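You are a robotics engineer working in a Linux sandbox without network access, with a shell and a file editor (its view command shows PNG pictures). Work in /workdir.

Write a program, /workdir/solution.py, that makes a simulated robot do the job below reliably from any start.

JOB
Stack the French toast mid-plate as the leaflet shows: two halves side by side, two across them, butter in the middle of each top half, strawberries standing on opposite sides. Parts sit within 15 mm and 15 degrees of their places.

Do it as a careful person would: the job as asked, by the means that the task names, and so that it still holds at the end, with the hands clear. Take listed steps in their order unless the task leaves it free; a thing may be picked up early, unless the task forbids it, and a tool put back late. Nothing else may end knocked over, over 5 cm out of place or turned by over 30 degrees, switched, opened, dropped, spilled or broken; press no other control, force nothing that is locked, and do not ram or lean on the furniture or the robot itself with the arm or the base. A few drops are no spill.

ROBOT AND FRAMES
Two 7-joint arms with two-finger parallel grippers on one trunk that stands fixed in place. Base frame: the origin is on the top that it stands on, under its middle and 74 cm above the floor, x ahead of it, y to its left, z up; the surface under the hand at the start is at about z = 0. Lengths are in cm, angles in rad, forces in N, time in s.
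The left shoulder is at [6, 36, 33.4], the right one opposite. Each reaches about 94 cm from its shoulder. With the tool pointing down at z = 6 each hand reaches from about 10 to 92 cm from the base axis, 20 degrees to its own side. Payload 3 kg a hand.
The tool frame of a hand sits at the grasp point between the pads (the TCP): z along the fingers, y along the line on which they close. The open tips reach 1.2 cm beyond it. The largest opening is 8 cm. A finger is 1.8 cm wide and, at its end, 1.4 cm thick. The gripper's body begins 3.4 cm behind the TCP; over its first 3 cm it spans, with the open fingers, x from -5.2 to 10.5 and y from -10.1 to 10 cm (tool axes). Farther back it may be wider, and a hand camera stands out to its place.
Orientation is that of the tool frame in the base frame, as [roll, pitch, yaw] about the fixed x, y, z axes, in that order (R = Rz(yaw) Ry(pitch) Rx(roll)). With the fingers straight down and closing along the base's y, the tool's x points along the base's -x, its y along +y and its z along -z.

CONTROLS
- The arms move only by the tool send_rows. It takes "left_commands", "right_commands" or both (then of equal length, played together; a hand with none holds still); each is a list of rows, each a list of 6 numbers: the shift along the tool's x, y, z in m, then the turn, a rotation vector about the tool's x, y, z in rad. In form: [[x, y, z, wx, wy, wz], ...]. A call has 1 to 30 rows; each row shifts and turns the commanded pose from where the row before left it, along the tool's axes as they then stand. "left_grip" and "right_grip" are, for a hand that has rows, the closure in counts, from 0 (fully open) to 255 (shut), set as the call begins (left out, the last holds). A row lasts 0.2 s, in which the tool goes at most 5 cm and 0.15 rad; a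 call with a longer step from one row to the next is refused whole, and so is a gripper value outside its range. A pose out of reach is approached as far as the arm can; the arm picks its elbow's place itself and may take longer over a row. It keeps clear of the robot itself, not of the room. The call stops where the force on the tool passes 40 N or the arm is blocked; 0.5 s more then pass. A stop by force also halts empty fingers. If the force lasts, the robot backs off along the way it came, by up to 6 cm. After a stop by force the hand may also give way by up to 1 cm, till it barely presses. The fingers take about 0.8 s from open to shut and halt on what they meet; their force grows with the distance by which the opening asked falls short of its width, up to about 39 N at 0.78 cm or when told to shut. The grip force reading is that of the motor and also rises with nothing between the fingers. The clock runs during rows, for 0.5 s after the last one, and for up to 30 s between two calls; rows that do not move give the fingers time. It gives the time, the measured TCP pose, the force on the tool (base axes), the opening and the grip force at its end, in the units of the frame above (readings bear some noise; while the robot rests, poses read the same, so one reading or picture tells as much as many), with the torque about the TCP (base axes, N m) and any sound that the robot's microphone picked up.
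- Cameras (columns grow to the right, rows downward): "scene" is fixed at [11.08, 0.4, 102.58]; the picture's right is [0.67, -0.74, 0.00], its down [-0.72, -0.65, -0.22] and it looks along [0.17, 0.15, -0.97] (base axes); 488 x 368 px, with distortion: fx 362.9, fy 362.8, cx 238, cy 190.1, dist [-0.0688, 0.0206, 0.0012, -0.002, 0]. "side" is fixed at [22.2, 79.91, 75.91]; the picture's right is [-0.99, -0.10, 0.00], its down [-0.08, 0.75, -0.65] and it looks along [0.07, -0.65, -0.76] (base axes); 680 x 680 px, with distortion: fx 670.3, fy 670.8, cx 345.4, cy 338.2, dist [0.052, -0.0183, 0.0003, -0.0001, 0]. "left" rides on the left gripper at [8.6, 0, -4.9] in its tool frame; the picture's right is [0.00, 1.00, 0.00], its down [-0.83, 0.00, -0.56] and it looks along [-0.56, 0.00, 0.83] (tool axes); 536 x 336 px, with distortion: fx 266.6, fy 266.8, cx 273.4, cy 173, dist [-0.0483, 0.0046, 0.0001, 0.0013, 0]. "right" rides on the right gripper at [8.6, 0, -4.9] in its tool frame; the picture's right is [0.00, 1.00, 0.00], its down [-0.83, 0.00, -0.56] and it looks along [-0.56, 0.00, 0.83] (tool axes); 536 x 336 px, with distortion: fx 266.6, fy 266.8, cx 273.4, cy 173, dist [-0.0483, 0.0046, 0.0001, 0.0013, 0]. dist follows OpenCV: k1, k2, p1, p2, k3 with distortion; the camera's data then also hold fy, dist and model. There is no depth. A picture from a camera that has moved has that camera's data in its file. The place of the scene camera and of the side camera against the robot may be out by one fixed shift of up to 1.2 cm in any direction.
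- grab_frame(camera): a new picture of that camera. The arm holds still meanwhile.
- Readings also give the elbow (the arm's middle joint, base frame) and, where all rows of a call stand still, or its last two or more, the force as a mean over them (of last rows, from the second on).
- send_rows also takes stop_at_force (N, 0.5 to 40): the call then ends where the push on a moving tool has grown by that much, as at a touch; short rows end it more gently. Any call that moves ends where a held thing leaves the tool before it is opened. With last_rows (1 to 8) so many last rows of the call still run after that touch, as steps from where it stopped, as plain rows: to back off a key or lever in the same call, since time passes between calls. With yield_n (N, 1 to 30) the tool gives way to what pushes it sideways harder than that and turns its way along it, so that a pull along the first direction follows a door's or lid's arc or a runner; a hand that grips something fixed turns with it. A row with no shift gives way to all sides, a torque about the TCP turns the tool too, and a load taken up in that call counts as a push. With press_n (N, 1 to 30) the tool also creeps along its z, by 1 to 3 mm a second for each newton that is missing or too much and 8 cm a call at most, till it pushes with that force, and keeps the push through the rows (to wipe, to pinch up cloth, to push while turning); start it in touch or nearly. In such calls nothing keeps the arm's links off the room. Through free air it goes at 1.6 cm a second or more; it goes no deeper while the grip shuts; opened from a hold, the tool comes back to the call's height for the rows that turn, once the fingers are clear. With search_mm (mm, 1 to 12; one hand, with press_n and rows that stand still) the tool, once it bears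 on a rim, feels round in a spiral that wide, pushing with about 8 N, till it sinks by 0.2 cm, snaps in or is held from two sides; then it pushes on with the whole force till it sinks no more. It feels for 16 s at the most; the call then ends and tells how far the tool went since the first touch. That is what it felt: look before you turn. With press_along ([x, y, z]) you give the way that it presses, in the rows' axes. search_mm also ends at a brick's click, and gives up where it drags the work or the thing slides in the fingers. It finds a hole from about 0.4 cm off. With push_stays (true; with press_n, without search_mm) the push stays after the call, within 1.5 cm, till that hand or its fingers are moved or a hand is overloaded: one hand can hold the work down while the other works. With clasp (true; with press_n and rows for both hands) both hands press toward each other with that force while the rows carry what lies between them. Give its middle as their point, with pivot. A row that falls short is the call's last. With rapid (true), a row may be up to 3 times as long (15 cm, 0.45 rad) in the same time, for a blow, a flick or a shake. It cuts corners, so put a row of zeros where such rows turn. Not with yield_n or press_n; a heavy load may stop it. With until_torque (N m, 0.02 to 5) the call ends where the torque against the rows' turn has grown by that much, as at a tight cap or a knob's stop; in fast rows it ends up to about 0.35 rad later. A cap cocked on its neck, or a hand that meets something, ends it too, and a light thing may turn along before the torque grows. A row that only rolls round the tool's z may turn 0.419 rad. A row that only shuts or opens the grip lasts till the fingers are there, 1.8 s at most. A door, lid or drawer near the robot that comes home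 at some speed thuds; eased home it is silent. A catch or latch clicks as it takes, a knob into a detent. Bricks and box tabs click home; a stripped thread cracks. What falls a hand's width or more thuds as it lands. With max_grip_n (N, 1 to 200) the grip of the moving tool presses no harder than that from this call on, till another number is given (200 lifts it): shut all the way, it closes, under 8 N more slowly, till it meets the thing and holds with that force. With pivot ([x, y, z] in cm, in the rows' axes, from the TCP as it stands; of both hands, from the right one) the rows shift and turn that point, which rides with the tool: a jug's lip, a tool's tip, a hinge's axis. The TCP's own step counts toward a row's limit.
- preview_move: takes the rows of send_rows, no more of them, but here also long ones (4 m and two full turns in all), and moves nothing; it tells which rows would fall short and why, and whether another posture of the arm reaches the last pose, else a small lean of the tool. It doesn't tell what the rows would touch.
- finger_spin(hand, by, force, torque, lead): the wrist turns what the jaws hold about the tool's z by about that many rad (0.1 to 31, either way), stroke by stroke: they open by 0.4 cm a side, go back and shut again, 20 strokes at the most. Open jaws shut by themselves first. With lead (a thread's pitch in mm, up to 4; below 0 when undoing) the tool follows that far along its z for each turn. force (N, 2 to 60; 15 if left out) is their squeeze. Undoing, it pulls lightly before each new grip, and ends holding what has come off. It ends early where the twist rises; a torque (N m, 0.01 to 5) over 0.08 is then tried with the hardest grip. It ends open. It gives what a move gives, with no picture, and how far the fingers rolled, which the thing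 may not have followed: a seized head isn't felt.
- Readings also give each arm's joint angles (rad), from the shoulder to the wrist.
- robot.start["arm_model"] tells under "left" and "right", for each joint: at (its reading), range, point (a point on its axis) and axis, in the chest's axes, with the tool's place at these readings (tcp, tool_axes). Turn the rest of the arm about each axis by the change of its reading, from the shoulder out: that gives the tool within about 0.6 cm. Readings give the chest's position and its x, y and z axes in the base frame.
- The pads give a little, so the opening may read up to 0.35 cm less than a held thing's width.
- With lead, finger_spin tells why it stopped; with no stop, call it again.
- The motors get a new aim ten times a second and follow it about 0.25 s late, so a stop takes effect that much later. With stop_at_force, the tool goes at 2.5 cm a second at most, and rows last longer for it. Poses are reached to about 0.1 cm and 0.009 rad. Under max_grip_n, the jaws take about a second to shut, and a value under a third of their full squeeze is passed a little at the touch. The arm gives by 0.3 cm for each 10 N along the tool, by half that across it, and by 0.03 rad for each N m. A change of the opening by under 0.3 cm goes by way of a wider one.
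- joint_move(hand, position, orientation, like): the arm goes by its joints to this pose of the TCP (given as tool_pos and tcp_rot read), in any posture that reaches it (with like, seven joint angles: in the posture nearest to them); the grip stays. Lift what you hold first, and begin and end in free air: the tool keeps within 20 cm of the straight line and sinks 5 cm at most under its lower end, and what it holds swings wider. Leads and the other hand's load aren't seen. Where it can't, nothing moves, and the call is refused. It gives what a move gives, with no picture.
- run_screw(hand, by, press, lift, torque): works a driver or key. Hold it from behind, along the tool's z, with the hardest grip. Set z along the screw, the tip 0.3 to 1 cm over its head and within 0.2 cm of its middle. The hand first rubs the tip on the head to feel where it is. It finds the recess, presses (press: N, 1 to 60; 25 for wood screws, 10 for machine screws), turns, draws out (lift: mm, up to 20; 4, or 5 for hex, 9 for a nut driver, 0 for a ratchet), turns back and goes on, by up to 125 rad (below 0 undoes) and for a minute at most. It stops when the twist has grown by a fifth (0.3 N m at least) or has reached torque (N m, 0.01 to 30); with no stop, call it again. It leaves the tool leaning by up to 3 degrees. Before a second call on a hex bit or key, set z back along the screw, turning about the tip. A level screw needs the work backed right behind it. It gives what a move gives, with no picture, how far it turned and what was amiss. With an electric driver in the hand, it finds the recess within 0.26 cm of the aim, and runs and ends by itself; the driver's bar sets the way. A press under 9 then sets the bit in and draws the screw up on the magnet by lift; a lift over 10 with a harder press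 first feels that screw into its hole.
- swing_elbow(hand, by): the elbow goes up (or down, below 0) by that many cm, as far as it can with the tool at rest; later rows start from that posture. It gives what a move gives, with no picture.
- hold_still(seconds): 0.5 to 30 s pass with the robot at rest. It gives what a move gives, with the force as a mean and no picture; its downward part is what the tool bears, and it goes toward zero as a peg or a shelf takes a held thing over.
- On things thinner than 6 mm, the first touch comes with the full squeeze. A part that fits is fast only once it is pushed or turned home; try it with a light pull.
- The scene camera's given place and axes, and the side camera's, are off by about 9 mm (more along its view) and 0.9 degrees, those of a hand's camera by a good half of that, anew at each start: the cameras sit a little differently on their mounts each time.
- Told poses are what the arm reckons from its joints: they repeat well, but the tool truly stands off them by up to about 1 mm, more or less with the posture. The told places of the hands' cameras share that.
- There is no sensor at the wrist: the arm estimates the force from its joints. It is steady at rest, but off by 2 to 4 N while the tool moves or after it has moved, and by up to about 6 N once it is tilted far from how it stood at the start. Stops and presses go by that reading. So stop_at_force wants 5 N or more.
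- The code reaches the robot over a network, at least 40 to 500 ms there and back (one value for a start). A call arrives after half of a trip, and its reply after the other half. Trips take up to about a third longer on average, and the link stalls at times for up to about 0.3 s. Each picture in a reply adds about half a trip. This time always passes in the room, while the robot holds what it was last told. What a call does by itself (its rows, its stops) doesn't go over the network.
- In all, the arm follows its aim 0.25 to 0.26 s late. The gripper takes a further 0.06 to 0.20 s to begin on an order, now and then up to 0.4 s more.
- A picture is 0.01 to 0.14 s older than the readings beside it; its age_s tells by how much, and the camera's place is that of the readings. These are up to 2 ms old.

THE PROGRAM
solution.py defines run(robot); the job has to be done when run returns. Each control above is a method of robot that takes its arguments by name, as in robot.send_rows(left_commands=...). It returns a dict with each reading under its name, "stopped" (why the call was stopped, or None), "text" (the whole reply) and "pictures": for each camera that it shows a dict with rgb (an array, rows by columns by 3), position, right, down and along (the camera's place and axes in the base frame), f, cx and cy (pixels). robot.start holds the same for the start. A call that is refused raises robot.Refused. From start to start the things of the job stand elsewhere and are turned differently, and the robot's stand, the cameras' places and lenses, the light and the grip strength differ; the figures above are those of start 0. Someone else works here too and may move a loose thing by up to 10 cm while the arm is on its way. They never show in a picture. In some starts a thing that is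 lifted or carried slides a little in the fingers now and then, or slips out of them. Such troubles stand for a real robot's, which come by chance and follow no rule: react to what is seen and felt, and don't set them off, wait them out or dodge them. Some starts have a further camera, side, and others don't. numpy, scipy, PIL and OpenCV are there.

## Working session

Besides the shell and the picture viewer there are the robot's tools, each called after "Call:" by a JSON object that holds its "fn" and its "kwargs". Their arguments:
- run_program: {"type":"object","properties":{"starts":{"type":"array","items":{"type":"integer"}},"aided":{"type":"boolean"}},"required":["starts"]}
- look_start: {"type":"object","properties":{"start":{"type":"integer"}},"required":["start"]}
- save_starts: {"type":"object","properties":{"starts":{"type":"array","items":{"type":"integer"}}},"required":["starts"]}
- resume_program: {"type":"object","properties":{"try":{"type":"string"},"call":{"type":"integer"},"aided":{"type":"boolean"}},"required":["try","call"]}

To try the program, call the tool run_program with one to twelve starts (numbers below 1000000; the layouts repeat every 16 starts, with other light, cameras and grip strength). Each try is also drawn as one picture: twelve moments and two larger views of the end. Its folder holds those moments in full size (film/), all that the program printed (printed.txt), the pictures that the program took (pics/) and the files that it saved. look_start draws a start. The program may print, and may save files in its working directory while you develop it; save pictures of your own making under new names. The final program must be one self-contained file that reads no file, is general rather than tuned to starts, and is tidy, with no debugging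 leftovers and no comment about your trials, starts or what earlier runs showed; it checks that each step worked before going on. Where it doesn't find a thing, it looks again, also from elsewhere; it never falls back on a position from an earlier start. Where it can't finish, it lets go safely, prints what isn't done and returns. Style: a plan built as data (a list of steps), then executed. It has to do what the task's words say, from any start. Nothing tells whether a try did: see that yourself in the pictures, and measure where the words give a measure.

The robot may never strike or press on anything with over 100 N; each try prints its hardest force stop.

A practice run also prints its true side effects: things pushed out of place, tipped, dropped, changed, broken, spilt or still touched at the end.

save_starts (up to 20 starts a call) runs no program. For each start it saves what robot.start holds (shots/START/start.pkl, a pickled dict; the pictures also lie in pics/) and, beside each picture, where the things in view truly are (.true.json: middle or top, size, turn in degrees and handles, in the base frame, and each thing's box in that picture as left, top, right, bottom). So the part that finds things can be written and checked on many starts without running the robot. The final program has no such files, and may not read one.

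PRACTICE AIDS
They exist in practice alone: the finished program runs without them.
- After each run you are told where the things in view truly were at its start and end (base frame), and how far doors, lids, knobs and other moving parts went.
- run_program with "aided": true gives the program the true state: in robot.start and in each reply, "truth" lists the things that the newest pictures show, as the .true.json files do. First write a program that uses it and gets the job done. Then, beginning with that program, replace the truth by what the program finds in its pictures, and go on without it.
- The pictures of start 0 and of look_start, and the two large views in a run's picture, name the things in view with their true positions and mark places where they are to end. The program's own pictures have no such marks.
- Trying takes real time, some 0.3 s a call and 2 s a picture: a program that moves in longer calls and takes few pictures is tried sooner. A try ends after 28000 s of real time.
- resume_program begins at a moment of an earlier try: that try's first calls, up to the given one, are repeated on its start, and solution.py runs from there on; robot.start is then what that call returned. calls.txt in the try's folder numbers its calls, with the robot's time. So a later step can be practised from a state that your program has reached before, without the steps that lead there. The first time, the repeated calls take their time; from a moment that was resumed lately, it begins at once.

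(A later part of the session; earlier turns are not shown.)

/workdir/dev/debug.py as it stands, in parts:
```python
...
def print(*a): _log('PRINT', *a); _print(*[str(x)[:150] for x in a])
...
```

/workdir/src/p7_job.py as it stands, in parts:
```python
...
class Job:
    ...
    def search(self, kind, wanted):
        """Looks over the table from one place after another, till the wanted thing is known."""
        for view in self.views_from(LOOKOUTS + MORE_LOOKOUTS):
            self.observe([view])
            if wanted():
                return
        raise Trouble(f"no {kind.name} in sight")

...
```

Call:
{"fn": "run_program", "kwargs": {"starts": [70415,345606,500001,500003,500006,500009,500012,500013]}}

```text
start 70415: the program ran to its end; ended at 651 s after 408 calls; force stops 0; side effects: none; picture: runs/023_start70415/film.png
truly, at the start (base frame, cm): breakfast plate middle [32.6, 13.2, 1.1], turned -98.0 degrees; french toast half middle [36.5, 50.7, 1.6], turned -133.0 degrees; french toast half middle [34.3, 37.1, 1.6], turned -134.0 degrees; butter piece middle [32.9, -16.2, 2.0], turned 171.0 degrees; hulled strawberry middle [20.3, -4.8, 3.0], turned 168.0 degrees; french toast half middle [28.6, 42.8, 1.6], turned -136.0 degrees; french toast half middle [42.2, 45.0, 1.6], turned -137.0 degrees; butter piece middle [22.3, -22.8, 1.4], turned 99.0 degrees; hulled strawberry middle [14.4, -23.1, 1.8], turned 94.0 degrees; large skillet middle [41.3, 49.9, 3.6], turned -135.0 degrees; orange napkin middle [52.0, -8.6, 0.7], its own corners [[38.8, -12.5, 0.1], [64.5, -13.5, 0.1], [65.1, -0.2, 0.1], [38.9, -2.7, 0.1]], 46% lying open; serving leaflet middle [62.0, 25.4, 13.3], turned -90.0 degrees; garnish board middle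 [26.4, -12.5, 0.6], turned 2.0 degrees
truly, at the end (base frame, cm): breakfast plate middle [32.6, 13.2, 1.1], turned -98.0 degrees; french toast half middle [35.2, 13.3, 1.6], turned -90.0 degrees; french toast half middle [32.6, 10.6, 3.8], turned 180.0 degrees; butter piece middle [32.8, 10.6, 5.7], turned 180.0 degrees; hulled strawberry middle [32.6, 5.4, 2.3], turned -64.0 degrees; french toast half middle [32.6, 16.0, 3.8], turned -180.0 degrees; french toast half middle [30.0, 13.1, 1.6], turned -90.0 degrees; butter piece middle [33.1, 16.0, 5.7], turned 0.0 degrees; hulled strawberry middle [32.5, 21.1, 2.3], turned 122.0 degrees; folded yellow t-shirt middle [41.5, -65.5, 3.1], turned -89.0 degrees; folded yellow t-shirt middle [42.5, -65.0, 1.0], turned -91.0 degrees; teal t-shirt middle [13.9, -65.9, 3.3], its own corners (two of the hem, then the upper outer ends) [[18.4, -65.3, 0.3], [14.3, -64.6, 0.1], [9.2, -58.7, 0.1], [15.8, -76.1, 0.1]], the middle of its top edge [8.5, -67.3, 0.7], 21% lying open; large skillet middle [41.3, 49.9, 3.6], turned -135.0 degrees
The French toast is stacked.

start 345606: the program ran to its end; ended at 654 s after 428 calls; force stops 0; side effects: none; picture: runs/023_start345606/film.png
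truly, at the start (base frame, cm): breakfast plate middle [32.0, -1.5, 1.1], turned -90.0 degrees; french toast half middle [36.5, 35.7, 1.6], turned -133.0 degrees; french toast half middle [34.3, 22.1, 1.6], turned -134.0 degrees; butter piece middle [32.2, -39.5, 1.3], turned -174.0 degrees; hulled strawberry middle [35.8, -20.0, 1.8], turned 100.0 degrees; french toast half middle [28.6, 27.8, 1.6], turned -136.0 degrees; french toast half middle [42.2, 30.0, 1.6], turned -137.0 degrees; butter piece middle [27.7, -17.3, 0.8], turned -88.0 degrees; hulled strawberry middle [34.8, -31.2, 1.8], turned -106.0 degrees; orange napkin middle [52.0, -23.6, 0.7], its own corners [[38.8, -27.5, 0.1], [64.5, -28.5, 0.1], [65.1, -15.2, 0.1], [38.9, -17.7, 0.1]], 46% lying open; serving leaflet middle [62.4, 7.5, 13.3], turned -90.0 degrees; striped towel middle [50.9, -47.3, 0.5], its own corners [[43.3, -33.0, 0.1], [42.4, -61.3, 0.1], [62.6, -61.4, 0.1], [60.4, -32.9, 0.1]], 48% lying open; garnish board middle [26.2, -28.0, 0.6], turned 0.0 degrees; large skillet middle [41.3, 34.9, 3.6], turned -135.0 degrees
truly, at the end (base frame, cm): breakfast plate middle [32.0, -1.5, 1.1], turned -90.0 degrees; french toast half middle [32.0, -4.1, 3.8], turned -180.0 degrees; french toast half middle [29.2, -1.5, 1.6], turned -90.0 degrees; butter piece middle [32.0, 1.3, 5.7], turned 90.0 degrees; hulled strawberry middle [32.0, -9.3, 2.3], turned 15.0 degrees; french toast half middle [34.7, -1.4, 1.6], turned -90.0 degrees; french toast half middle [32.0, 1.3, 3.8], turned 180.0 degrees; butter piece middle [31.9, -4.2, 5.7], turned -90.0 degrees; hulled strawberry middle [31.9, 6.6, 2.3], turned -16.0 degrees; folded yellow t-shirt middle [41.5, -80.5, 3.1], turned -89.0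 degrees; folded yellow t-shirt middle [42.5, -80.0, 1.0], turned -91.0 degrees; teal t-shirt middle [13.9, -80.9, 3.3], its own corners (two of the hem, then the upper outer ends) [[18.4, -80.3, 0.3], [14.3, -79.6, 0.1], [9.2, -73.7, 0.1], [15.8, -91.1, 0.1]], the middle of its top edge [8.5, -82.3, 0.7], 21% lying open; striped towel middle [50.9, -47.3, 0.5], its own corners [[43.3, -33.0, 0.1], [42.4, -61.3, 0.1], [62.6, -61.4, 0.1], [60.4, -32.9, 0.1]], 48% lying open; large skillet middle [41.3, 34.9, 3.6], turned -135.0 degrees
Setback in the step 'set down the far bottom half': the toast half does not seem to be where it was
The French toast is stacked.

start 500001: the program ran to its end; ended at 846 s after 481 calls; force stops 0; side effects: none; picture: runs/023_start500001/film.png
truly, at the start (base frame, cm): breakfast plate middle [30.5, 4.1, 1.1], turned -94.0 degrees; french toast half middle [36.9, 40.9, 1.6], turned -136.0 degrees; french toast half middle [34.1, 27.5, 1.6], turned -136.0 degrees; butter piece middle [23.1, -13.0, 1.5], turned -176.0 degrees; hulled strawberry middle [32.3, -19.5, 3.0], turned 95.0 degrees; french toast half middle [28.7, 33.3, 1.6], turned -138.0 degrees; french toast half middle [42.3, 35.1, 1.6], turned -139.0 degrees; butter piece middle [15.0, -21.4, 0.8], turned -160.0 degrees; hulled strawberry middle [34.8, -29.5, 1.8], turned -118.0 degrees; serving leaflet middle [62.1, 16.9, 13.3], turned -90.0 degrees; large skillet middle [41.7, 39.9, 3.6], turned -137.0 degrees; orange napkin middle [52.0, -18.6, 0.7], its own corners [[38.8, -22.5, 0.1], [64.5, -23.5, 0.1], [65.1, -10.2, 0.1], [38.9, -12.7, 0.1]], 46% lying open; striped towel middle [50.9, -42.3, 0.5], its own corners [[43.3, -28.0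, 0.1], [42.4, -56.3, 0.1], [62.6, -56.4, 0.1], [60.4, -27.9, 0.1]], 48% lying open; garnish board middle [26.2, -23.0, 0.6], turned 0.0 degrees
truly, at the end (base frame, cm): breakfast plate middle [30.5, 4.1, 1.1], turned -94.0 degrees; french toast half middle [33.2, 4.1, 1.6], turned -90.0 degrees; french toast half middle [30.4, 1.3, 3.8], turned 180.0 degrees; butter piece middle [30.5, 6.8, 5.7], turned -180.0 degrees; hulled strawberry middle [30.4, -3.8, 2.3], turned -132.0 degrees; french toast half middle [30.5, 6.8, 3.8], turned -180.0 degrees; french toast half middle [27.7, 4.0, 1.6], turned -90.0 degrees; butter piece middle [30.4, 1.4, 5.7], turned -180.0 degrees; hulled strawberry middle [30.4, 11.7, 2.3], turned -26.0 degrees; folded yellow t-shirt middle [41.5, -75.5, 3.1], turned -89.0 degrees; folded yellow t-shirt middle [42.5, -75.0, 1.0], turned -91.0 degrees; teal t-shirt middle [13.9, -75.9, 3.3], its own corners (two of the hem, then the upper outer ends) [[18.4, -75.3, 0.3], [14.3, -74.6, 0.1], [9.2, -68.7, 0.1], [15.8, -86.1, 0.1]], the middle of its top edge [8.5, -77.3, 0.7], 21% lying open; large skillet middle [41.7, 39.9, 3.6], turned -137.0 degrees; striped towel middle [50.9, -42.3, 0.5], its own corners [[43.3, -28.0, 0.1], [42.4, -56.3, 0.1], [62.6, -56.4, 0.1], [60.4, -27.9, 0.1]], 48% lying open
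Setback in the step 'set down the right top half': stopped in row 7 (right hand): the held thing left the tool; the commanded pose is now the measured
Setback in the step 'set down the left top half': the toast half does not seem to be where it was
The French toast is stacked.

start 500003: the program ran to its end; ended at 1088 s after 555 calls; force stops 0; side effects: none; picture: runs/023_start500003/film.png
truly, at the start (base frame, cm): breakfast plate middle [30.0, 11.2, 1.1], turned -92.0 degrees; french toast half middle [36.5, 50.7, 1.6], turned -134.0 degrees; french toast half middle [34.3, 37.1, 1.6], turned -134.0 degrees; butter piece middle [13.1, -1.9, 0.8], turned -33.0 degrees; hulled strawberry middle [15.2, -15.2, 1.8], turned 122.0 degrees; french toast half middle [28.6, 42.8, 1.6], turned -136.0 degrees; french toast half middle [42.2, 45.0, 1.6], turned -137.0 degrees; butter piece middle [18.5, -8.7, 1.7], turned -131.0 degrees; hulled strawberry middle [24.1, -25.4, 1.3], turned -147.0 degrees; large skillet middle [41.4, 49.9, 3.6], turned -135.0 degrees; orange napkin middle [52.0, -8.6, 0.7], its own corners [[38.8, -12.6, 0.1], [64.5, -13.5, 0.1], [65.1, -0.2, 0.1], [38.9, -2.8, 0.1]], 46% lying open; serving leaflet middle [62.3, 24.5, 13.3], turned -89.0 degrees; striped towel middle [50.9, -32.3, 0.5], its own corners [[43.3, -18.0, 0.1], [42.4, -46.3, 0.1], [62.6, -46.4, 0.1], [60.4, -17.9, 0.1]], 48% lying open
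truly, at the end (base frame, cm): breakfast plate middle [30.0, 11.2, 1.1], turned -92.0 degrees; french toast half middle [32.7, 11.3, 1.6], turned -90.0 degrees; french toast half middle [29.9, 8.5, 3.8], turned 180.0 degrees; butter piece middle [29.9, 8.6, 5.7], turned 0.0 degrees; hulled strawberry middle [30.0, 3.4, 2.3], turned -4.0 degrees; french toast half middle [30.1, 13.9, 3.8], turned -180.0 degrees; french toast half middle [27.3, 11.2, 1.6], turned -90.0 degrees; butter piece middle [29.9, 14.0, 5.7], turned 180.0 degrees; hulled strawberry middle [29.9, 19.1, 2.3], turned -46.0 degrees; folded yellow t-shirt middle [41.5, -65.5, 3.1], turned -89.0 degrees; folded yellow t-shirt middle [42.5, -65.1, 1.0], turned -91.0 degrees; teal t-shirt middle [13.9, -65.9, 3.3], its own corners (two of the hem, then the upper outer ends) [[18.4, -65.3, 0.3], [14.3, -64.7, 0.1], [9.2, -58.7, 0.1], [15.8, -76.1, 0.1]], the middle of its top edge [8.5, -67.3, 0.7], 21% lying open; large skillet middle [41.4, 49.9, 3.6], turned -135.0 degrees
Setback in the step 'set down the far bottom half': stopped in row 13 (left hand): the held thing left the tool; the commanded pose is now the measure
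Setback in the step 'lay butter on the left top half': the butter does not seem to be where it was
Setback in the step 'stand a strawberry on the left': stopped in row 18 (left hand): the held thing left the tool; the commanded pose is now the measu
The French toast is stacked.

start 500006: the program ran to its end; ended at 712 s after 410 calls; force stops 0; side effects: none; picture: runs/023_start500006/film.png
truly, at the start (base frame, cm): breakfast plate middle [32.0, -1.5, 1.1], turned -90.0 degrees; french toast half middle [36.5, 35.7, 1.6], turned -133.0 degrees; french toast half middle [34.3, 22.1, 1.6], turned -134.0 degrees; butter piece middle [32.2, -39.5, 1.3], turned -174.0 degrees; hulled strawberry middle [35.8, -20.0, 1.8], turned 100.0 degrees; french toast half middle [28.6, 27.8, 1.6], turned -136.0 degrees; french toast half middle [42.2, 30.0, 1.6], turned -137.0 degrees; butter piece middle [27.7, -17.3, 0.8], turned -88.0 degrees; hulled strawberry middle [34.8, -31.2, 1.8], turned -106.0 degrees; serving leaflet middle [62.4, 7.5, 13.3], turned -90.0 degrees; orange napkin middle [52.0, -23.6, 0.7], its own corners [[38.8, -27.5, 0.1], [64.5, -28.5, 0.1], [65.1, -15.2, 0.1], [38.9, -17.7, 0.1]], 46% lying open; large skillet middle [41.3, 34.9, 3.6], turned -135.0 degrees; striped towel middle [50.9, -47.3, 0.5], its own corners [[43.3, -33.0, 0.1], [42.4, -61.3, 0.1], [62.6, -61.4, 0.1], [60.4, -32.9, 0.1]], 48% lying open; garnish board middle [26.2, -28.0, 0.6], turned 0.0 degrees
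truly, at the end (base frame, cm): breakfast plate middle [32.0, -1.5, 1.1], turned -90.0 degrees; french toast half middle [32.1, -4.2, 3.8], turned 180.0 degrees; french toast half middle [29.3, -1.5, 1.6], turned -90.0 degrees; butter piece middle [31.9, 1.2, 5.7], turned 0.0 degrees; hulled strawberry middle [32.0, -9.2, 2.3], turned 17.0 degrees; french toast half middle [34.7, -1.5, 1.6], turned -90.0 degrees; french toast half middle [32.1, 1.3, 3.8], turned -180.0 degrees; butter piece middle [32.0, -4.1, 5.7], turned -90.0 degrees; hulled strawberry middle [32.1, 6.5, 2.3], turned -17.0 degrees; folded yellow t-shirt middle [41.5, -80.5, 3.1], turned -89.0 degrees; folded yellow t-shirt middle [42.5, -80.0, 1.0], turned -91.0 degrees; teal t-shirt middle [13.9, -80.9, 3.3], its own corners (two of the hem, then the upper outer ends) [[18.4, -80.3, 0.3], [14.3, -79.6, 0.1], [9.2, -73.7, 0.1], [15.8, -91.1, 0.1]], the middle of its top edge [8.5, -82.3, 0.7], 21% lying open; striped towel middle [50.9, -47.3, 0.5], its own corners [[43.3, -33.0, 0.1], [42.4, -61.3, 0.1], [62.6, -61.4, 0.1], [60.4, -32.9, 0.1]], 48% lying open; large skillet middle [41.3, 34.9, 3.6], turned -135.0 degrees
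The French toast is stacked.

start 500009: the program ran to its end; ended at 689 s after 447 calls; force stops 0; side effects: none; picture: runs/023_start500009/film.png
truly, at the start (base frame, cm): breakfast plate middle [32.2, 0.3, 1.1], turned -87.0 degrees; french toast half middle [36.5, 35.7, 1.6], turned -134.0 degrees; french toast half middle [34.3, 22.1, 1.6], turned -134.0 degrees; butter piece middle [16.6, -32.7, 1.3], turned -92.0 degrees; hulled strawberry middle [21.9, -27.6, 3.0], turned 75.0 degrees; french toast half middle [28.6, 27.8, 1.6], turned -136.0 degrees; french toast half middle [42.2, 30.0, 1.6], turned -137.0 degrees; butter piece middle [32.5, -26.1, 2.0], turned 85.0 degrees; hulled strawberry middle [13.5, -7.1, 1.8], turned 53.0 degrees; large skillet middle [41.4, 34.9, 3.6], turned -135.0 degrees; serving leaflet middle [62.3, 8.2, 13.3], turned -92.0 degrees; orange napkin middle [52.0, -23.6, 0.7], its own corners [[38.8, -27.6, 0.1], [64.5, -28.5, 0.1], [65.1, -15.2, 0.1], [38.9, -17.8, 0.1]], 46% lying open; striped towel middle [50.9, -47.3, 0.5], its own corners [[43.3, -33.0, 0.1], [42.4, -61.3, 0.1], [62.6, -61.4, 0.1], [60.4, -32.9, 0.1]], 48% lying open; garnish board middle [27.1, -27.3, 0.6], turned -11.0 degrees
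truly, at the end (base frame, cm): breakfast plate middle [32.2, 0.3, 1.1], turned -87.0 degrees; french toast half middle [32.3, 3.1, 3.8], turned 180.0 degrees; french toast half middle [29.5, 0.5, 1.6], turned -90.0 degrees; butter piece middle [32.2, 3.1, 5.7], turned 0.0 degrees; hulled strawberry middle [32.1, -7.4, 2.3], turned 18.0 degrees; french toast half middle [32.4, -2.4, 3.8], turned -180.0 degrees; french toast half middle [34.8, 0.5, 1.6], turned -90.0 degrees; butter piece middle [32.1, -2.3, 5.7], turned 90.0 degrees; hulled strawberry middle [32.2, 8.0, 2.3], turned 24.0 degrees; folded yellow t-shirt middle [41.5, -80.5, 3.1], turned -89.0 degrees; folded yellow t-shirt middle [42.5, -80.1, 1.0], turned -91.0 degrees; teal t-shirt middle [13.9, -80.9, 3.3], its own corners (two of the hem, then the upper outer ends) [[18.4, -80.3, 0.3], [14.3, -79.7, 0.1], [9.2, -73.7, 0.1], [15.8, -91.1, 0.1]], the middle of its top edge [8.5, -82.3, 0.7], 21% lying open; striped towel middle [50.9, -47.3, 0.5], its own corners [[43.3, -33.0, 0.1], [42.4, -61.3, 0.1], [62.6, -61.4, 0.1], [60.4, -32.9, 0.1]], 48% lying open; large skillet middle [41.4, 34.9, 3.6], turned -135.0 degrees
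The French toast is stacked.

start 500012: the program ran to its end; ended at 638 s after 378 calls; force stops 0; side effects: none; picture: runs/023_start500012/film.png
truly, at the start (base frame, cm): breakfast plate middle [31.8, -16.4, 1.1], turned -90.0 degrees; french toast half middle [36.5, 20.7, 1.6], turned -133.0 degrees; french toast half middle [34.3, 7.1, 1.6], turned -134.0 degrees; butter piece middle [17.4, -50.9, 0.8], turned -134.0 degrees; hulled strawberry middle [24.4, -30.8, 1.3], turned 180.0 degrees; french toast half middle [28.6, 12.8, 1.6], turned -136.0 degrees; french toast half middle [42.2, 15.0, 1.6], turned -137.0 degrees; butter piece middle [14.8, -26.8, 0.8], turned 2.0 degrees; hulled strawberry middle [32.1, -40.3, 3.0], turned 176.0 degrees; serving leaflet middle [62.0, -6.4, 13.3], turned -92.0 degrees; orange napkin middle [52.0, -38.6, 0.7], its own corners [[38.8, -42.5, 0.1], [64.5, -43.5, 0.1], [65.1, -30.2, 0.1], [38.9, -32.7, 0.1]], 46% lying open; striped towel middle [51.0, -62.3, 0.5], its own corners [[43.3, -48.0, 0.1], [42.4, -76.3, 0.1], [62.6, -76.4, 0.1], [60.4, -47.9, 0.1]], 48% lying open; large skillet middle [41.4, 19.9, 3.6], turned -135.0 degrees; garnish board middle [26.2, -43.0, 0.6], turned 0.0 degrees
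truly, at the end (base frame, cm): breakfast plate middle [31.8, -16.4, 1.1], turned -90.0 degrees; french toast half middle [31.8, -13.6, 3.8], turned -180.0 degrees; french toast half middle [29.1, -16.4, 1.6], turned -90.0 degrees; butter piece middle [31.7, -18.3, 5.7], turned 90.0 degrees; hulled strawberry middle [24.4, -30.8, 1.3], turned 180.0 degrees; french toast half middle [34.4, -16.3, 1.6], turned -90.0 degrees; french toast half middle [31.7, -19.0, 3.8], turned -180.0 degrees; butter piece middle [10.7, -28.6, 0.8], turned 14.0 degrees; hulled strawberry middle [32.2, -40.2, 3.0], turned 177.0 degrees; striped towel middle [51.0, -62.3, 0.5], its own corners [[43.3, -48.0, 0.1], [42.4, -76.3, 0.1], [62.6, -76.4, 0.1], [60.4, -47.9, 0.1]], 48% lying open; garnish board middle [26.4, -43.0, 0.6], turned 1.0 degrees
truly, parts that move: door lever turns from 0 (shut) to 40 (open) degrees: -0 at the start, -0 to -0 on the way, -0 at the end
Setback in the step 'lay butter on the left top half': the fingers closed on too little
Setback in the step 'lay butter on the left top half': the fingers closed on too little
Setback in the step 'lay butter on the left top half': no way to get at the part
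Setback in the step 'lay butter on the left top half': no way to get at the part
Setback in the step 'lay butter on the left top half': no way to get at the part
Setback in the step 'lay butter on the left top half': no way to get at the part
Setback in the step 'lay butter on the left top half': no way to get at the part
Setback in the step 'lay butter on the left top half': no way to get at the part
Setback in the step 'lay butter on the left top half': no way to get at the part
Setback in the step 'lay butter on the left top half': no way to get at the part
Setback in the step 'lay butter on the left top half': no way to get at the part
Setback in the step 'lay butter on the left top half': no way to get at the part
Setback in the step 'lay butter on the left top half': no way to get at the part
Setback in the step 'lay butter on the left top half': no way to get at the part
Not done: lay butter on the left top half; stand a strawberry on the right; stand a strawberry on the left; check the finished plate

start 500013: the program ran to its end; ended at 781 s after 472 calls; force stops 0; side effects: none; picture: runs/023_start500013/film.png
truly, at the start (base frame, cm): breakfast plate middle [31.2, -16.2, 1.1], turned -94.0 degrees; french toast half middle [36.5, 20.7, 1.6], turned -134.0 degrees; french toast half middle [34.3, 7.1, 1.6], turned -134.0 degrees; butter piece middle [17.5, -49.3, 1.3], turned 98.0 degrees; hulled strawberry middle [22.7, -55.6, 1.3], turned 42.0 degrees; french toast half middle [19.4, 7.5, 1.1], turned -56.0 degrees; french toast half middle [42.2, 15.0, 1.6], turned -137.0 degrees; butter piece middle [15.6, -53.8, 0.8], turned 89.0 degrees; hulled strawberry middle [32.3, -34.8, 3.0], turned -49.0 degrees; serving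 leaflet middle [62.2, -6.0, 13.3], turned -92.0 degrees; teal t-shirt middle [13.9, -95.9, 3.3], its own corners (two of the hem, then the upper outer ends) [[18.4, -95.3, 0.3], [14.3, -94.7, 0.1], [9.2, -88.7, 0.1], [15.8, -106.1, 0.1]], the middle of its top edge [8.5, -97.3, 0.7], 21% lying open; large skillet middle [41.4, 19.9, 3.6], turned -135.0 degrees; orange napkin middle [52.0, -38.6, 0.7], its own corners [[38.8, -42.6, 0.1], [64.5, -43.5, 0.1], [65.1, -30.2, 0.1], [38.9, -32.8, 0.1]], 46% lying open; folded yellow t-shirt middle [41.5, -95.5, 3.1], turned -89.0 degrees; folded yellow t-shirt middle [42.5, -95.1, 1.0], turned -91.0 degrees
truly, at the end (base frame, cm): breakfast plate middle [31.2, -16.2, 1.1], turned -94.0 degrees; french toast half middle [33.8, -16.0, 1.6], turned -90.0 degrees; french toast half middle [28.5, -16.2, 1.6], turned -90.0 degrees; butter piece middle [31.2, -13.3, 5.7], turned 0.0 degrees; hulled strawberry middle [31.2, -8.4, 2.3], turned -174.0 degrees; french toast half middle [31.1, -13.4, 3.8], turned -180.0 degrees; french toast half middle [31.3, -18.9, 3.8], turned 180.0 degrees; butter piece middle [31.2, -18.8, 5.7], turned -90.0 degrees; hulled strawberry middle [31.3, -23.9, 2.3], turned -148.0 degrees; striped towel middle [50.9, -62.3, 0.5], its own corners [[43.3, -48.0, 0.1], [42.4, -76.3, 0.1], [62.6, -76.4, 0.1], [60.4, -47.9, 0.1]], 48% lying open; garnish board middle [26.2, -43.0, 0.6], turned 0.0 degrees
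Setback in the step 'set down the far bottom half': the toast half does not seem to be where it was
The French toast is stacked.
```

```bash
cd /workdir && grep -n "STEP lay butter on the right" runs/023_start500012/log.txt | head -1; awk '/STEP lay butter on the right/{f=1} f' runs/023_start500012/log.txt | grep -v "view " | cut -c1-210 | head -120
```

```text
270:STEP lay butter on the right top half 0 cpu 42 wall 280
STEP lay butter on the right top half 0 cpu 42 wall 280
   # 259 t385 send_ l 30  [33.92 60.6  33.35] y43 l0 F [ 0.7 -0.9  1.1] gap 8.0 sq 0.0 
   # 260 t386 send_ l 2  [31.93 62.07 33.9 ] y45 l0 F [-0.7 -1.3 -1.2] gap 8.0 sq 0.0 
   # 262 t389 send_ r 10  [ 20.72 -53.76  10.93] y-40 l34 F [1.4 2.1 0.3] gap 8.0 sq 0.0 
   # 265 t391 send_ r 4  [ 24.47 -49.27  10.  ] y-40 l34 F [-0.7 -0.2  0.2] gap 8.0 sq 0.0 
   # surprise inspect 0.05 [58, 59] seen 94 unseen 2 bad 0 shift [ 0.03  0.04 -0.06] butter [ 17.32 -50.95   0.8 ] yaw 49 tilt 0 d 0.32
  obs 34 fit board [ 26.14 -43.02   0.6 ] yaw -0 tilt 0 d 0.18 moved 0.04
  obs 35 fit butter [ 17.35 -50.92   0.8 ] yaw 47 tilt 0 d 0.11 moved 0.05
   # 268 t402 send_ r 15  [ 21.46 -57.99   9.18] y-133 l45 F [ 1.8  0.  -0.6] gap 8.0 sq 0.1 
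   # 270 t405 send_ r 1 {'right_grip': 77} [ 21.45 -57.98   9.15] y-133 l45 F [ 2.3  1.2 -0.6] gap 5.68 sq 0.0 
   # surprise confirm 0.05 [60] seen 32 unseen 16 bad 0 shift [ 0.05 -0.04  0.02] butter [ 17.35 -50.92   0.8 ] yaw 47 tilt 0 d 0.11
   # 273 t407 send_ r 5  [ 17.41 -52.32   4.25] y-134 l45 F [1.9 0.3 0.2] gap 6.0 sq 0.1 
   # surprise confirm 0.04 [61] seen 48 unseen 0 bad 0 shift [-0.01 -0.05 -0.03] butter [ 17.35 -50.92   0.8 ] yaw 47 tilt 0 d 0.11
   # 275 t410 send_ r 9 {'stop_at_force': 7} [ 17.57 -52.25   1.74] y-133 l45 F [ 1.8 -1.2  0.4] gap 5.5 sq 0.0 
  CARRY right butter [ 17.35 -50.92   0.8 ] y-133 l45 gap 5.6/2.60 -> [ 31.77 -18.95   5.7 ] y90 l45 tcp [ 17.43 -52.28   1.73] [ 31.77 -18.02   6.71]
   # 276 t412 send_ r 1 {'right_grip': 255} [ 17.55 -52.25   1.73] y-133 l45 F [ 1.7 -1.3  0.9] gap 2.51 sq 3.1 
   # 277 t419 send_ r 30  [ 32.12 -35.    11.01] y10 l40 F [-0.1  2.6 -0.6] gap 2.51 sq 3.1 
   # 278 t423 send_ r 15  [ 31.69 -18.04   9.25] y90 l45 F [ 0.1  2.5 -2.2] gap 2.51 sq 3.1 
   # 279 t426 send_ r 15 {'stop_at_force': 6} [ 31.73 -18.06   6.78] y90 l45 F [ 1.3  4.2 -1.3] gap 2.51 sq 3.7 
   # 280 t427 send_ r 1 {'right_grip': 156} [ 31.73 -18.07   6.78] y90 l45 F [ 1.6  3.9 -1.8] gap 3.1 sq 0.1 
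   # 281 t429 send_ r 4  [ 31.7  -18.08   9.24] y90 l45 F [ 0.   3.9 -3.2] gap 3.1 sq 0.1 
   # 282 t430 send_ r 3  [ 31.74 -18.04  14.31] y90 l45 F [ 0.9  2.  -1.7] gap 3.1 sq 0.1 
   # 284 t433 send_ r 7  [ 33.97 -15.12  15.73] y60 l34 F [ 0.1  2.4 -0.3] gap 3.1 sq 0.0 
   # 285 t434 send_ r 1 {'right_grip': 0} [ 33.97 -15.11  15.79] y60 l34 F [ 1.3  1.9 -2.7] gap 8.0 sq 0.2 
   # 288 t437 send_ r 10  [ 37.93 -19.4   15.76] y100 l0 F [-0.2  0.9 -0.7] gap 8.0 sq 0.1 
  SURPRISE inspect 0.33 [62, 63] seen 96 unseen 0 bad 4 shift [-0.08  0.47 -0.01] butter [ 31.77 -18.95   5.7 ] yaw -90 tilt 0 d 0.00
   # 291 t441 send_ r 13  [ 38.   -10.16  22.91] y-180 l0 F [ 2.7  1.7 -0.9] gap 8.0 sq 0.1 
   # 294 t444 send_ r 11  [27.34 -9.15 22.8 ] y-120 l0 F [ 1.5  1.7 -1.2] gap 8.0 sq 0.1 
  obs 37 fit butter [ 31.69 -18.42   5.7 ] yaw -90 tilt 0 d 0.17 moved 0.54
STEP lay butter on the left top half 0 cpu 60 wall 342
   # 297 t455 send_ r 30  [ 41.56 -42.58  29.94] y56 l-0 F [ 2.1  1.9 -0.8] gap 8.0 sq 0.1 
   # 298 t459 send_ r 17  [ 31.81 -62.01  33.83] y-45 l0 F [2.1 1.2 0.9] gap 8.0 sq 0.1 
   # 300 t466 send_ l 29  [ 22.29 -25.89   9.82] y60 l34 F [ 1.  -1.1  1.4] gap 8.0 sq 0.1 
   # 303 t468 send_ l 8  [ 15.16 -20.44  10.67] y20 l23 F [ 0.3 -1.6 -1. ] gap 8.0 sq 0.1 
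   # surprise inspect 0.07 [66, 67] seen 96 unseen 0 bad 0 shift [-0.08  0.04 -0.04] butter [ 14.82 -26.83   0.8 ] yaw 2 tilt 0 d 0.16
  obs 39 fit butter [ 14.76 -26.79   0.8 ] yaw 3 tilt 0 d 0.10 moved 0.07
   # 306 t478 send_ l 30  [45.   49.66 29.51] y38 l2 F [ 0.2 -0.4  1. ] gap 8.0 sq 0.1 
   # 307 t480 send_ l 7  [31.92 61.98 34.04] y45 l0 F [ 0.3 -0.8  0.7] gap 8.0 sq 0.1 
   # 308 t485 joint r 0  [ 18.54 -21.05  17.97] y93 l50 F [ 1.6  2.4 -1.7] gap 8.0 sq 0.1 
   # 309 t486 send_ r 3  [ 17.31 -22.56   9.25] y93 l50 F [ 0.6  3.7 -0.4] gap 8.0 sq 0.0 
   # 311 t490 send_ r 1 {'right_grip': 140} [ 17.32 -22.56   9.25] y93 l50 F [-0.1  4.2 -0.7] gap 3.5 sq 0.1 
   # 314 t499 send_ r 29  [ 31.81 -62.16  33.84] y-45 l0 F [1.6 2.  1.3] gap 3.61 sq 0.1 
   # 315 t501 joint l 0  [39.79 26.97 17.95] y-0 l0 F [ 1.8 -1.7  1.3] gap 8.0 sq 0.0 
   # 316 t504 joint l 0  [ 23.73 -25.77  17.94] y-132 l-24 F [-0.8  0.2 -2.4] gap 8.0 sq 0.0 
   # 317 t505 send_ l 3  [ 19.72 -25.77   9.43] y-132 l-24 F [-1.7 -0.5  0.3] gap 8.0 sq 0.1 
   # 319 t508 send_ l 1 {'left_grip': 110} [ 19.73 -25.75   9.44] y-132 l-24 F [-1.4 -0.8  0.6] gap 4.71 sq 0.0 
   # surprise confirm 0.07 [69] seen 48 unseen 0 bad 0 shift [ 0.08  0.04 -0.03] butter [ 14.76 -26.79   0.8 ] yaw 3 tilt 0 d 0.10
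   # 322 t510 send_ l 4  [ 15.7  -25.63   4.38] y-133 l-24 F [ 1.8 -1.6 -0.7] gap 4.99 sq 0.1 
   # surprise confirm 0.06 [70] seen 48 unseen 0 bad 0 shift [ 0.01 -0.06 -0.05] butter [ 14.76 -26.79   0.8 ] yaw 3 tilt 0 d 0.10
   # 324 t513 send_ l 9 {'stop_at_force': 7} [ 15.78 -25.73   1.92] y-133 l-24 F [ 1.2 -0.2  0.1] gap 4.49 sq 0.0 
  CARRY left butter [ 14.76 -26.79   0.8 ] y-132 l-24 gap 4.6/3.55 -> [ 31.77 -13.55   5.7 ] y-135 l-24 tcp [ 15.72 -25.73   1.88] [ 32.78 -12.54   6.86]
   # 325 t517 send_ l 1 {'left_grip': 255} [ 15.76 -25.73   1.88] y-132 l-24 F [ 2.8 -0.5 -0.3] gap 0.0 sq 8.6 
  TROUBLE the fingers closed on too little
PRINT Setback in the step 'lay butter on the left top half': the fingers closed on too little
   # 326 t518 send_ l 1 {'left_grip': 236} [ 15.76 -25.73   1.88] y-132 l-24 F [ 2.8 -0.4 -0.2] gap 0.6 sq 0.0 
   # 327 t519 send_ l 4  [ 15.72 -25.73   4.33] y-132 l-24 F [-0.2  1.  -0.3] gap 0.6 sq 0.0 
   # 328 t521 send_ l 4  [ 19.86 -25.74   9.43] y-132 l-24 F [ 0.5 -0.4 -2. ] gap 0.6 sq 0.1 
STEP lay butter on the left top half 1 cpu 68 wall 391
   # 330 t529 send_ l 26  [ 21.32 -23.53  10.  ] y80 l34 F [ 1.1  0.1 -0.7] gap 0.6 sq 0.0 
   # 331 t530 send_ l 1 {'left_grip': 0} [ 21.34 -23.53   9.98] y80 l34 F [ 1.2 -0.5 -0.9] gap 8.0 sq 0.0 
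   # 334 t532 send_ l 5  [ 11.72 -20.05   9.97] y60 l34 F [ 0.7 -2.  -0.3] gap 8.0 sq 0.1 
  SURPRISE inspect 0.91 [71, 72] seen 96 unseen 0 bad 87 shift [-0.21 -0.29 -0.09] butter [ 14.76 -26.79   0.8 ] yaw 3 tilt 0 d 0.10
   # 336 t534 send_ l 3  [ 11.38 -16.07  17.99] y60 l34 F [ 1.4  0.2 -1.8] gap 8.0 sq 0.0 
   # 337 t539 joint l 0  [ 26.12 -14.23  24.55] y-80 l-0 F [-2.3 -1.9 -0.1] gap 8.0 sq 0.0 
   # 338 t540 send_ l 1  [ 24.17 -14.22  24.51] y-80 l0 F [-0.9  1.1  1.5] gap 8.0 sq 0.1 
   # 341 t544 send_ l 13  [ 28.7 -33.8  24.6] y-160 l0 F [ 0.5 -0.3  1.5] gap 8.0 sq 0.0 
  obs 41 fit butter [ 13.21 -28.55   0.8 ] yaw 13 tilt 0 d 0.14 moved 2.34
   # 343 t550 joint l 0  [39.76 26.99 17.99] y-0 l-0 F [-0.4 -0.2  1.5] gap 8.0 sq 0.1 
   # 344 t552 joint l 0  [31.95 62.01 33.98] y45 l0 F [1.1 0.7 0.7] gap 8.0 sq 0.0 
   # 345 t553 send_ l 1  [32.04 61.96 34.02] y45 l0 F [1.3 0.3 1. ] gap 8.0 sq 0.1 
  TROUBLE the right hand cannot get there in any way
   # 348 t560 send_ r 23  [ 17.88 -16.79   9.89] y58 l58 F [ 1.9  3.5 -0.5] gap 3.61 sq 0.1 
   # 349 t562 send_ r 1 {'right_grip': 0} [ 17.89 -16.8    9.88] y58 l58 F [ 1.2  3.8 -2.1] gap 8.0 sq 0.1 
   # 351 t563 send_ r 1 {'right_grip': 0} [ 17.89 -16.8    9.88] y58 l58 F [ 1.1  3.6 -1.8] gap 8.0 sq 0.1 
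   # surprise confirm 0.04 [75] seen 48 unseen 0 bad 0 shift [-0.02 -0.05 -0.02] butter [ 13.21 -28.55   0.8 ] yaw 13 tilt 0 d 0.14
   # 354 t565 send_ r 7  [ 12.17 -26.13   4.76] y58 l58 F [ 1.3  4.  -2.2] gap 8.0 sq 0.0 
   # surprise confirm 0.07 [76] seen 48 unseen 0 bad 0 shift [-0.03 -0.07 -0.06] butter [ 13.21 -28.55   0.8 ] yaw 13 tilt 0 d 0.14
   # 356 t568 send_ r 9 {'stop_at_force': 7} [ 12.18 -26.05   2.37] y58 l58 F [ 0.9  4.5 -2.6] gap 8.0 sq 0.0 
  CARRY right butter [ 13.21 -28.55   0.8 ] y58 l58 gap 8.0/3.55 -> [ 31.77 -13.55   5.7 ] y135 l58 tcp [ 12.16 -26.08   2.33] [ 30.68 -12.47   7.31]
   # 357 t574 send_ r 1 {'right_grip': 255} [ 12.19 -26.07   2.32] y58 l58 F [-0.2  4.4 -2.2] gap 0.0 sq 4.5 
  TROUBLE the fingers closed on too little
PRINT Setback in the step 'lay butter on the left top half': the fingers closed on too little
   # 358 t575 send_ r 1 {'right_grip': 236} [ 12.19 -26.1    2.32] y58 l58 F [-0.4  4.5 -2. ] gap 0.6 sq 0.1 
   # 359 t576 send_ r 4  [ 12.18 -26.11   2.99] y58 l58 F [ 0.3  4.2 -1.7] gap 0.6 sq 0.1 
  TROUBLE the right hand fell short
STEP lay butter on the left top half 2 cpu 75 wall 430
   # 361 t584 send_ r 28  [ 31.84 -61.91  34.07] y-45 l-0 F [ 0.4  2.6 -0.4] gap 0.6 sq 0.1 
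   # 362 t586 joint l 0  [39.76 27.01 17.99] y0 l0 F [ 0.1 -1.5 -0.4] gap 8.0 sq 0.2 
   # 363 t589 joint l 0  [ 24.51 -27.74  17.94] y60 l34 F [ 1.  -1.5 -3.1] gap 8.0 sq 0.0 
   # 364 t591 send_ l 3  [ 20.63 -27.74   9.99] y60 l34 F [-0.5  0.4 -3.5] gap 8.0 sq 0.2 
   # 367 t593 send_ l 5  [ 12.7  -21.14   9.93] y40 l34 F [ 3.1 -2.2 -1.2] gap 8.0 sq 0.1 
  SURPRISE inspect 0.88 [77, 78] seen 96 unseen 0 bad 84 shift [-0.48  0.08 -0.05] butter [ 13.21 -28.55   0.8 ] yaw 13 tilt 0 d 0.14
   # 369 t594 send_ l 3  [ 12.26 -17.17  18.  ] y40 l34 F [ 1.8 -1.  -1.9] gap 8.0 sq 0.0 
   # 370 t598 joint l 0  [ 26.3  -19.96  24.57] y-100 l-0 F [-0.2 -1.6  0.3] gap 8.0 sq 0.0 
   # 371 t598 send_ l 1  [ 26.28 -19.96  24.56] y-100 l-0 F [ 0.3 -1.7  0.8] gap 8.0 sq 0.1 
   # 374 t601 send_ l 8  [ 28.76 -30.41  24.54] y-140 l1 F [ 1.1 -0.8  0.8] gap 8.0 sq 0.0 
  obs 43 fit butter [ 10.61 -28.58   0.8 ] yaw 14 tilt 0 d 0.15 moved 2.60
  TROUBLE no way to get at the part
PRINT Setback in the step 'lay butter on the left top half': no way to get at the part
STEP lay butter on the left top half 3 cpu 85 wall 461
   # surprise inspect 0.00 [] seen 0 unseen 0 bad 0 shift [0. 0. 0.] butter [ 10.61 -28.58   0.8 ] yaw 14 tilt 0 d 0.15
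  obs 45 fit butter [ 10.61 -28.58   0.8 ] yaw 14 tilt 0 d 0.15 moved 0.00
  TROUBLE no way to get at the part
PRINT Setback in the step 'lay butter on the left top half': no way to get at the part
STEP lay butter on the left top half 4 cpu 93 wall 470
   # surprise inspect 0.00 [] seen 0 unseen 0 bad 0 shift [0. 0. 0.] butter [ 10.61 -28.58   0.8 ] yaw 14 tilt 0 d 0.15
  obs 47 fit butter [ 10.61 -28.58   0.8 ] yaw 14 tilt 0 d 0.15 moved 0.00
  TROUBLE no way to get at the part
PRINT Setback in the step 'lay butter on the left top half': no way to get at the part
STEP lay butter on the left top half 5 cpu 100 wall 477
   # surprise inspect 0.00 [] seen 0 unseen 0 bad 0 shift [0. 0. 0.] butter [ 10.61 -28.58   0.8 ] yaw 14 tilt 0 d 0.15
  obs 49 fit butter [ 10.61 -28.58   0.8 ] yaw 14 tilt 0 d 0.15 moved 0.00
  TROUBLE no way to get at the part
PRINT Setback in the step 'lay butter on the left top half': no way to get at the part
STEP lay butter on the left top half 6 cpu 108 wall 487
   # surprise inspect 0.00 [] seen 0 unseen 0 bad 0 shift [0. 0. 0.] butter [ 10.61 -28.58   0.8 ] yaw 14 tilt 0 d 0.15
  obs 51 fit butter [ 10.61 -28.58   0.8 ] yaw 14 tilt 0 d 0.15 moved 0.00
  TROUBLE no way to get at the part
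PRINT Setback in the step 'lay butter on the left top half': no way to get at the part
STEP lay butter on the left top half 7 cpu 115 wall 497
```

```bash
cd /workdir && python3 - <<'E'
import glob,re
for f in sorted(glob.glob('runs/01[5-9]_*/log.txt')+glob.glob('runs/02*/log.txt')):
    L=open(f).read().split('\n')
    for i,l in enumerate(L):
        m=re.search(r'CARRY \w+ butter \[(.*?)\].*gap (\S+)/(\S+) .*tcp \[(.*?)\]',l)
        if m:
            import numpy as np
            p=np.array(m[1].split(),float); t=np.array(m[4].split(),float); off=np.linalg.norm((p-t)[:2])
            if float(m[3])>3.2 or off>0.75 or abs(p[1]+26.8)+abs(p[0]-14.8)<1:
                g=re.search(r'gap \S+ sq \S+',L[i+1])[0]
                o=[x for x in L[i+1:i+40] if 'fit butter' in x or 'TROUBLE' in x or 'GONE' in x][:1]
                print(f[5:-8], re.sub(r'\s+',' ',l[7:l.index('tcp')]),f'off {off:.2f} dz {t[2]-p[2]:.2f}',g, re.sub(r'\s+',' ',o[0])[8:] if o else '')
E
grep -n preview runs/023_start500012/log.txt | cut -c1-260; sed -n '/^def grasps(/,/^def grasps_with/p' src/p5_plan.py
```

```text
016_start4  right butter [ 35.12 -24.99 0.8 ] y179 l0 gap 5.3/3.55 -> [27.06 8.16 5.7 ] y135 l0  off 0.00 dz 1.05 gap 3.52 sq 3.2 fit butter [27.1 8.12 5.7 ] yaw 0 tilt 0 d 0.26 ERR [-0.1 0.02 0. ] dyaw 0 ttilt 0 moved 0.06
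019_start12  right butter [ 17.44 -50.99 0.8 ] y-133 l45 gap 5.6/2.60 -> [ 31.77 -19.09 5.7 ] y90 l45  off 1.27 dz 0.93 gap 2.46 sq 5.6 fit butter [ 31.83 -18.89 5.7 ] yaw -0 tilt 0 d 0.16 ERR [0.03 0.01 0. ] dyaw -0 ttilt 0 moved 0.21
019_start12  left butter [ 14.78 -26.88 0.8 ] y2 l32 gap 8.0/2.60 -> [ 31.77 -13.69 5.7 ] y90 l32  off 2.49 dz 0.94 gap 2.43 sq 5.8 fit butter [ 31.73 -13.76 5.7 ] yaw 180 tilt 0 d 0.14 ERR [-0.07 -0.16 0. ] dyaw -0 ttilt 0 moved 0.08
019_start9  left butter [ 16.51 -32.76 1.3 ] y179 l-34 gap 8.0/2.60 -> [38. 20. 1.3] y90 l39  off 2.50 dz 1.69 gap 2.47 sq 4.4 fit butter [37.89 19.93 1.3 ] yaw 11 tilt 0 d 0.13 ERR [-0.11 -0.07 -0. ] dyaw 1 ttilt 180 moved 0.13
020_start105  left butter [ 16.57 -32.7 1.3 ] y177 l-30 gap 8.0/2.60 -> [ 29. -22. 2.] y60 l45  off 2.57 dz 1.71 gap 2.49 sq 2.5 fit butter [ 28.97 -22.27 2. ] yaw -30 tilt 0 d 0.11 moved 0.28
020_start108  right butter [ 17.31 -50.97 0.8 ] y-133 l45 gap 5.6/2.60 -> [ 31.71 -19.09 5.7 ] y90 l45  off 1.26 dz 0.93 gap 2.51 sq 3.6 fit butter [ 31.64 -18.79 5.7 ] yaw 0 tilt 0 d 0.13 moved 0.31
020_start108  left butter [ 14.76 -26.9 0.8 ] y-132 l-24 gap 4.6/3.55 -> [ 31.71 -13.69 5.7 ] y-135 l-24  off 1.43 dz 1.08 gap 3.0 sq 2.7 fit butter [ 31.72 -13.9 5.7 ] yaw 80 tilt 0 d 0.48 moved 0.21
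021_start100  right butter [ 35.11 -24.99 0.8 ] y179 l0 gap 5.3/3.55 -> [27.1 8.27 5.7 ] y135 l0  off 0.00 dz 1.05 gap 3.47 sq 4.6 fit butter [27.17 8.25 5.7 ] yaw 1 tilt 0 d 0.11 moved 0.07
022_start20009  left butter [ 16.51 -32.72 1.3 ] y178 l-30 gap 8.0/2.60 -> [ 35. -17.5 0.8] y-120 l45  off 2.66 dz 1.03 gap 2.5 sq 4.3 fit butter [ 34.87 -17.58 0.8 ] yaw 150 tilt 0 d 0.17 moved 0.15
022_start31244  right butter [ 17.49 -51.05 0.8 ] y-133 l45 gap 5.6/2.60 -> [ 31.75 -19.23 5.7 ] y90 l45  off 1.26 dz 0.93 gap 2.43 sq 5.0  stopped in row 14 (right hand): the force on the tool changed by as much as was asked; the commanded pose now lies on the row's line, as far along as the tool got
022_start31244  left butter [ 14.77 -26.93 0.8 ] y-132 l-24 gap 4.6/3.55 -> [ 31.75 -13.83 5.7 ] y-135 l-24  off 1.44 dz 1.08 gap 3.44 sq 3.9 fit butter [ 31.81 -13.83 5.7 ] yaw -1 tilt 0 d 0.14 moved 0.05
022_start40013  right butter [ 17.54 -49.25 0.8 ] y9 l32 gap 8.0/2.60 -> [ 31.25 -18.87 5.7 ] y90 l32  off 2.25 dz 1.11 gap 2.46 sq 6.1 fit butter [ 31.28 -18.96 5.7 ] yaw -0 tilt 0 d 0.17 moved 0.10
022_start51203  right butter [18.46 -8.68 1.87] y39 l8 gap 4.9/3.21 -> [23. -7. 2.] y60 l32  off 0.08 dz 0.99 gap 2.55 sq 5.1 fit butter [22.69 -7.4 2. ] yaw -117 tilt 0 d 0.11 moved 0.51
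022_start91204  right butter [ 35. -24.97 0.8 ] y-0 l0 gap 5.3/3.55 -> [27.09 8.25 5.7 ] y45 l0  off 0.00 dz 1.05 gap 3.46 sq 7.5 fit butter [27.23 8.4 5.7 ] yaw 90 tilt 0 d 0.18 moved 0.21
023_start500009  left butter [ 16.47 -32.74 1.3 ] y178 l-30 gap 8.0/2.60 -> [ 35. -17.5 0.8] y-120 l45  off 2.66 dz 1.03 gap 2.47 sq 4.5 fit butter [ 34.7 -17.73 0.8 ] yaw -30 tilt 180 d 0.21 moved 0.38
023_start500012  right butter [ 17.35 -50.92 0.8 ] y-133 l45 gap 5.6/2.60 -> [ 31.77 -18.95 5.7 ] y90 l45  off 1.36 dz 0.93 gap 2.51 sq 3.1 fit butter [ 31.69 -18.42 5.7 ] yaw -90 tilt 0 d 0.17 moved 0.54
023_start500012  left butter [ 14.76 -26.79 0.8 ] y-132 l-24 gap 4.6/3.55 -> [ 31.77 -13.55 5.7 ] y-135 l-24  off 1.43 dz 1.08 gap 0.0 sq 8.6  the fingers closed on too little
023_start500012  right butter [ 13.21 -28.55 0.8 ] y58 l58 gap 8.0/3.55 -> [ 31.77 -13.55 5.7 ] y135 l58  off 2.68 dz 1.53 gap 0.0 sq 4.5  the fingers closed on too little
322:   # 312 preview right hand would fall short: row 2 (row 2: the arm would meet the robot's body; short by 0.4 cm and 0.0 rad; another posture of the arm reaches the last pose)
358:   # 346 preview right hand would fall short: row 18 (row 18: the arm would meet the robot's body; short by 0.4 cm and 0.017 rad; no clear posture reaches the last pose from here; it does with the tool turned by [-0.4
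def grasps(scene, arms, part):
    """The ways to take hold of a part, best first: about its middle or, if that is hard, by an edge or off-centre."""
    lifts, shifts = [0] if part.kind is BERRY else [0, 0.4, 0.8], [0, -1.6, 1.6] if part.kind is TOAST else [0]
    found = grasps_with(scene, arms, part, lattice(lifts, shifts, [0], [1.7, 1.0]))
    if part.kind is not TOAST and min([grasp.cost for grasp in found] + [NO_WAY]) > AWKWARD:
        steps, asides = np.arange(0, 1.3, 0.17), [0] if part.kind is BERRY else [0, -1, 1, -2.2, 2.2]
        found += grasps_with(scene, arms, part, lattice(steps, steps, asides, [1.0]))
    return sorted(found, key=lambda grasp: grasp.cost)


def grasps_with(scene, arms, part, offsets):
```

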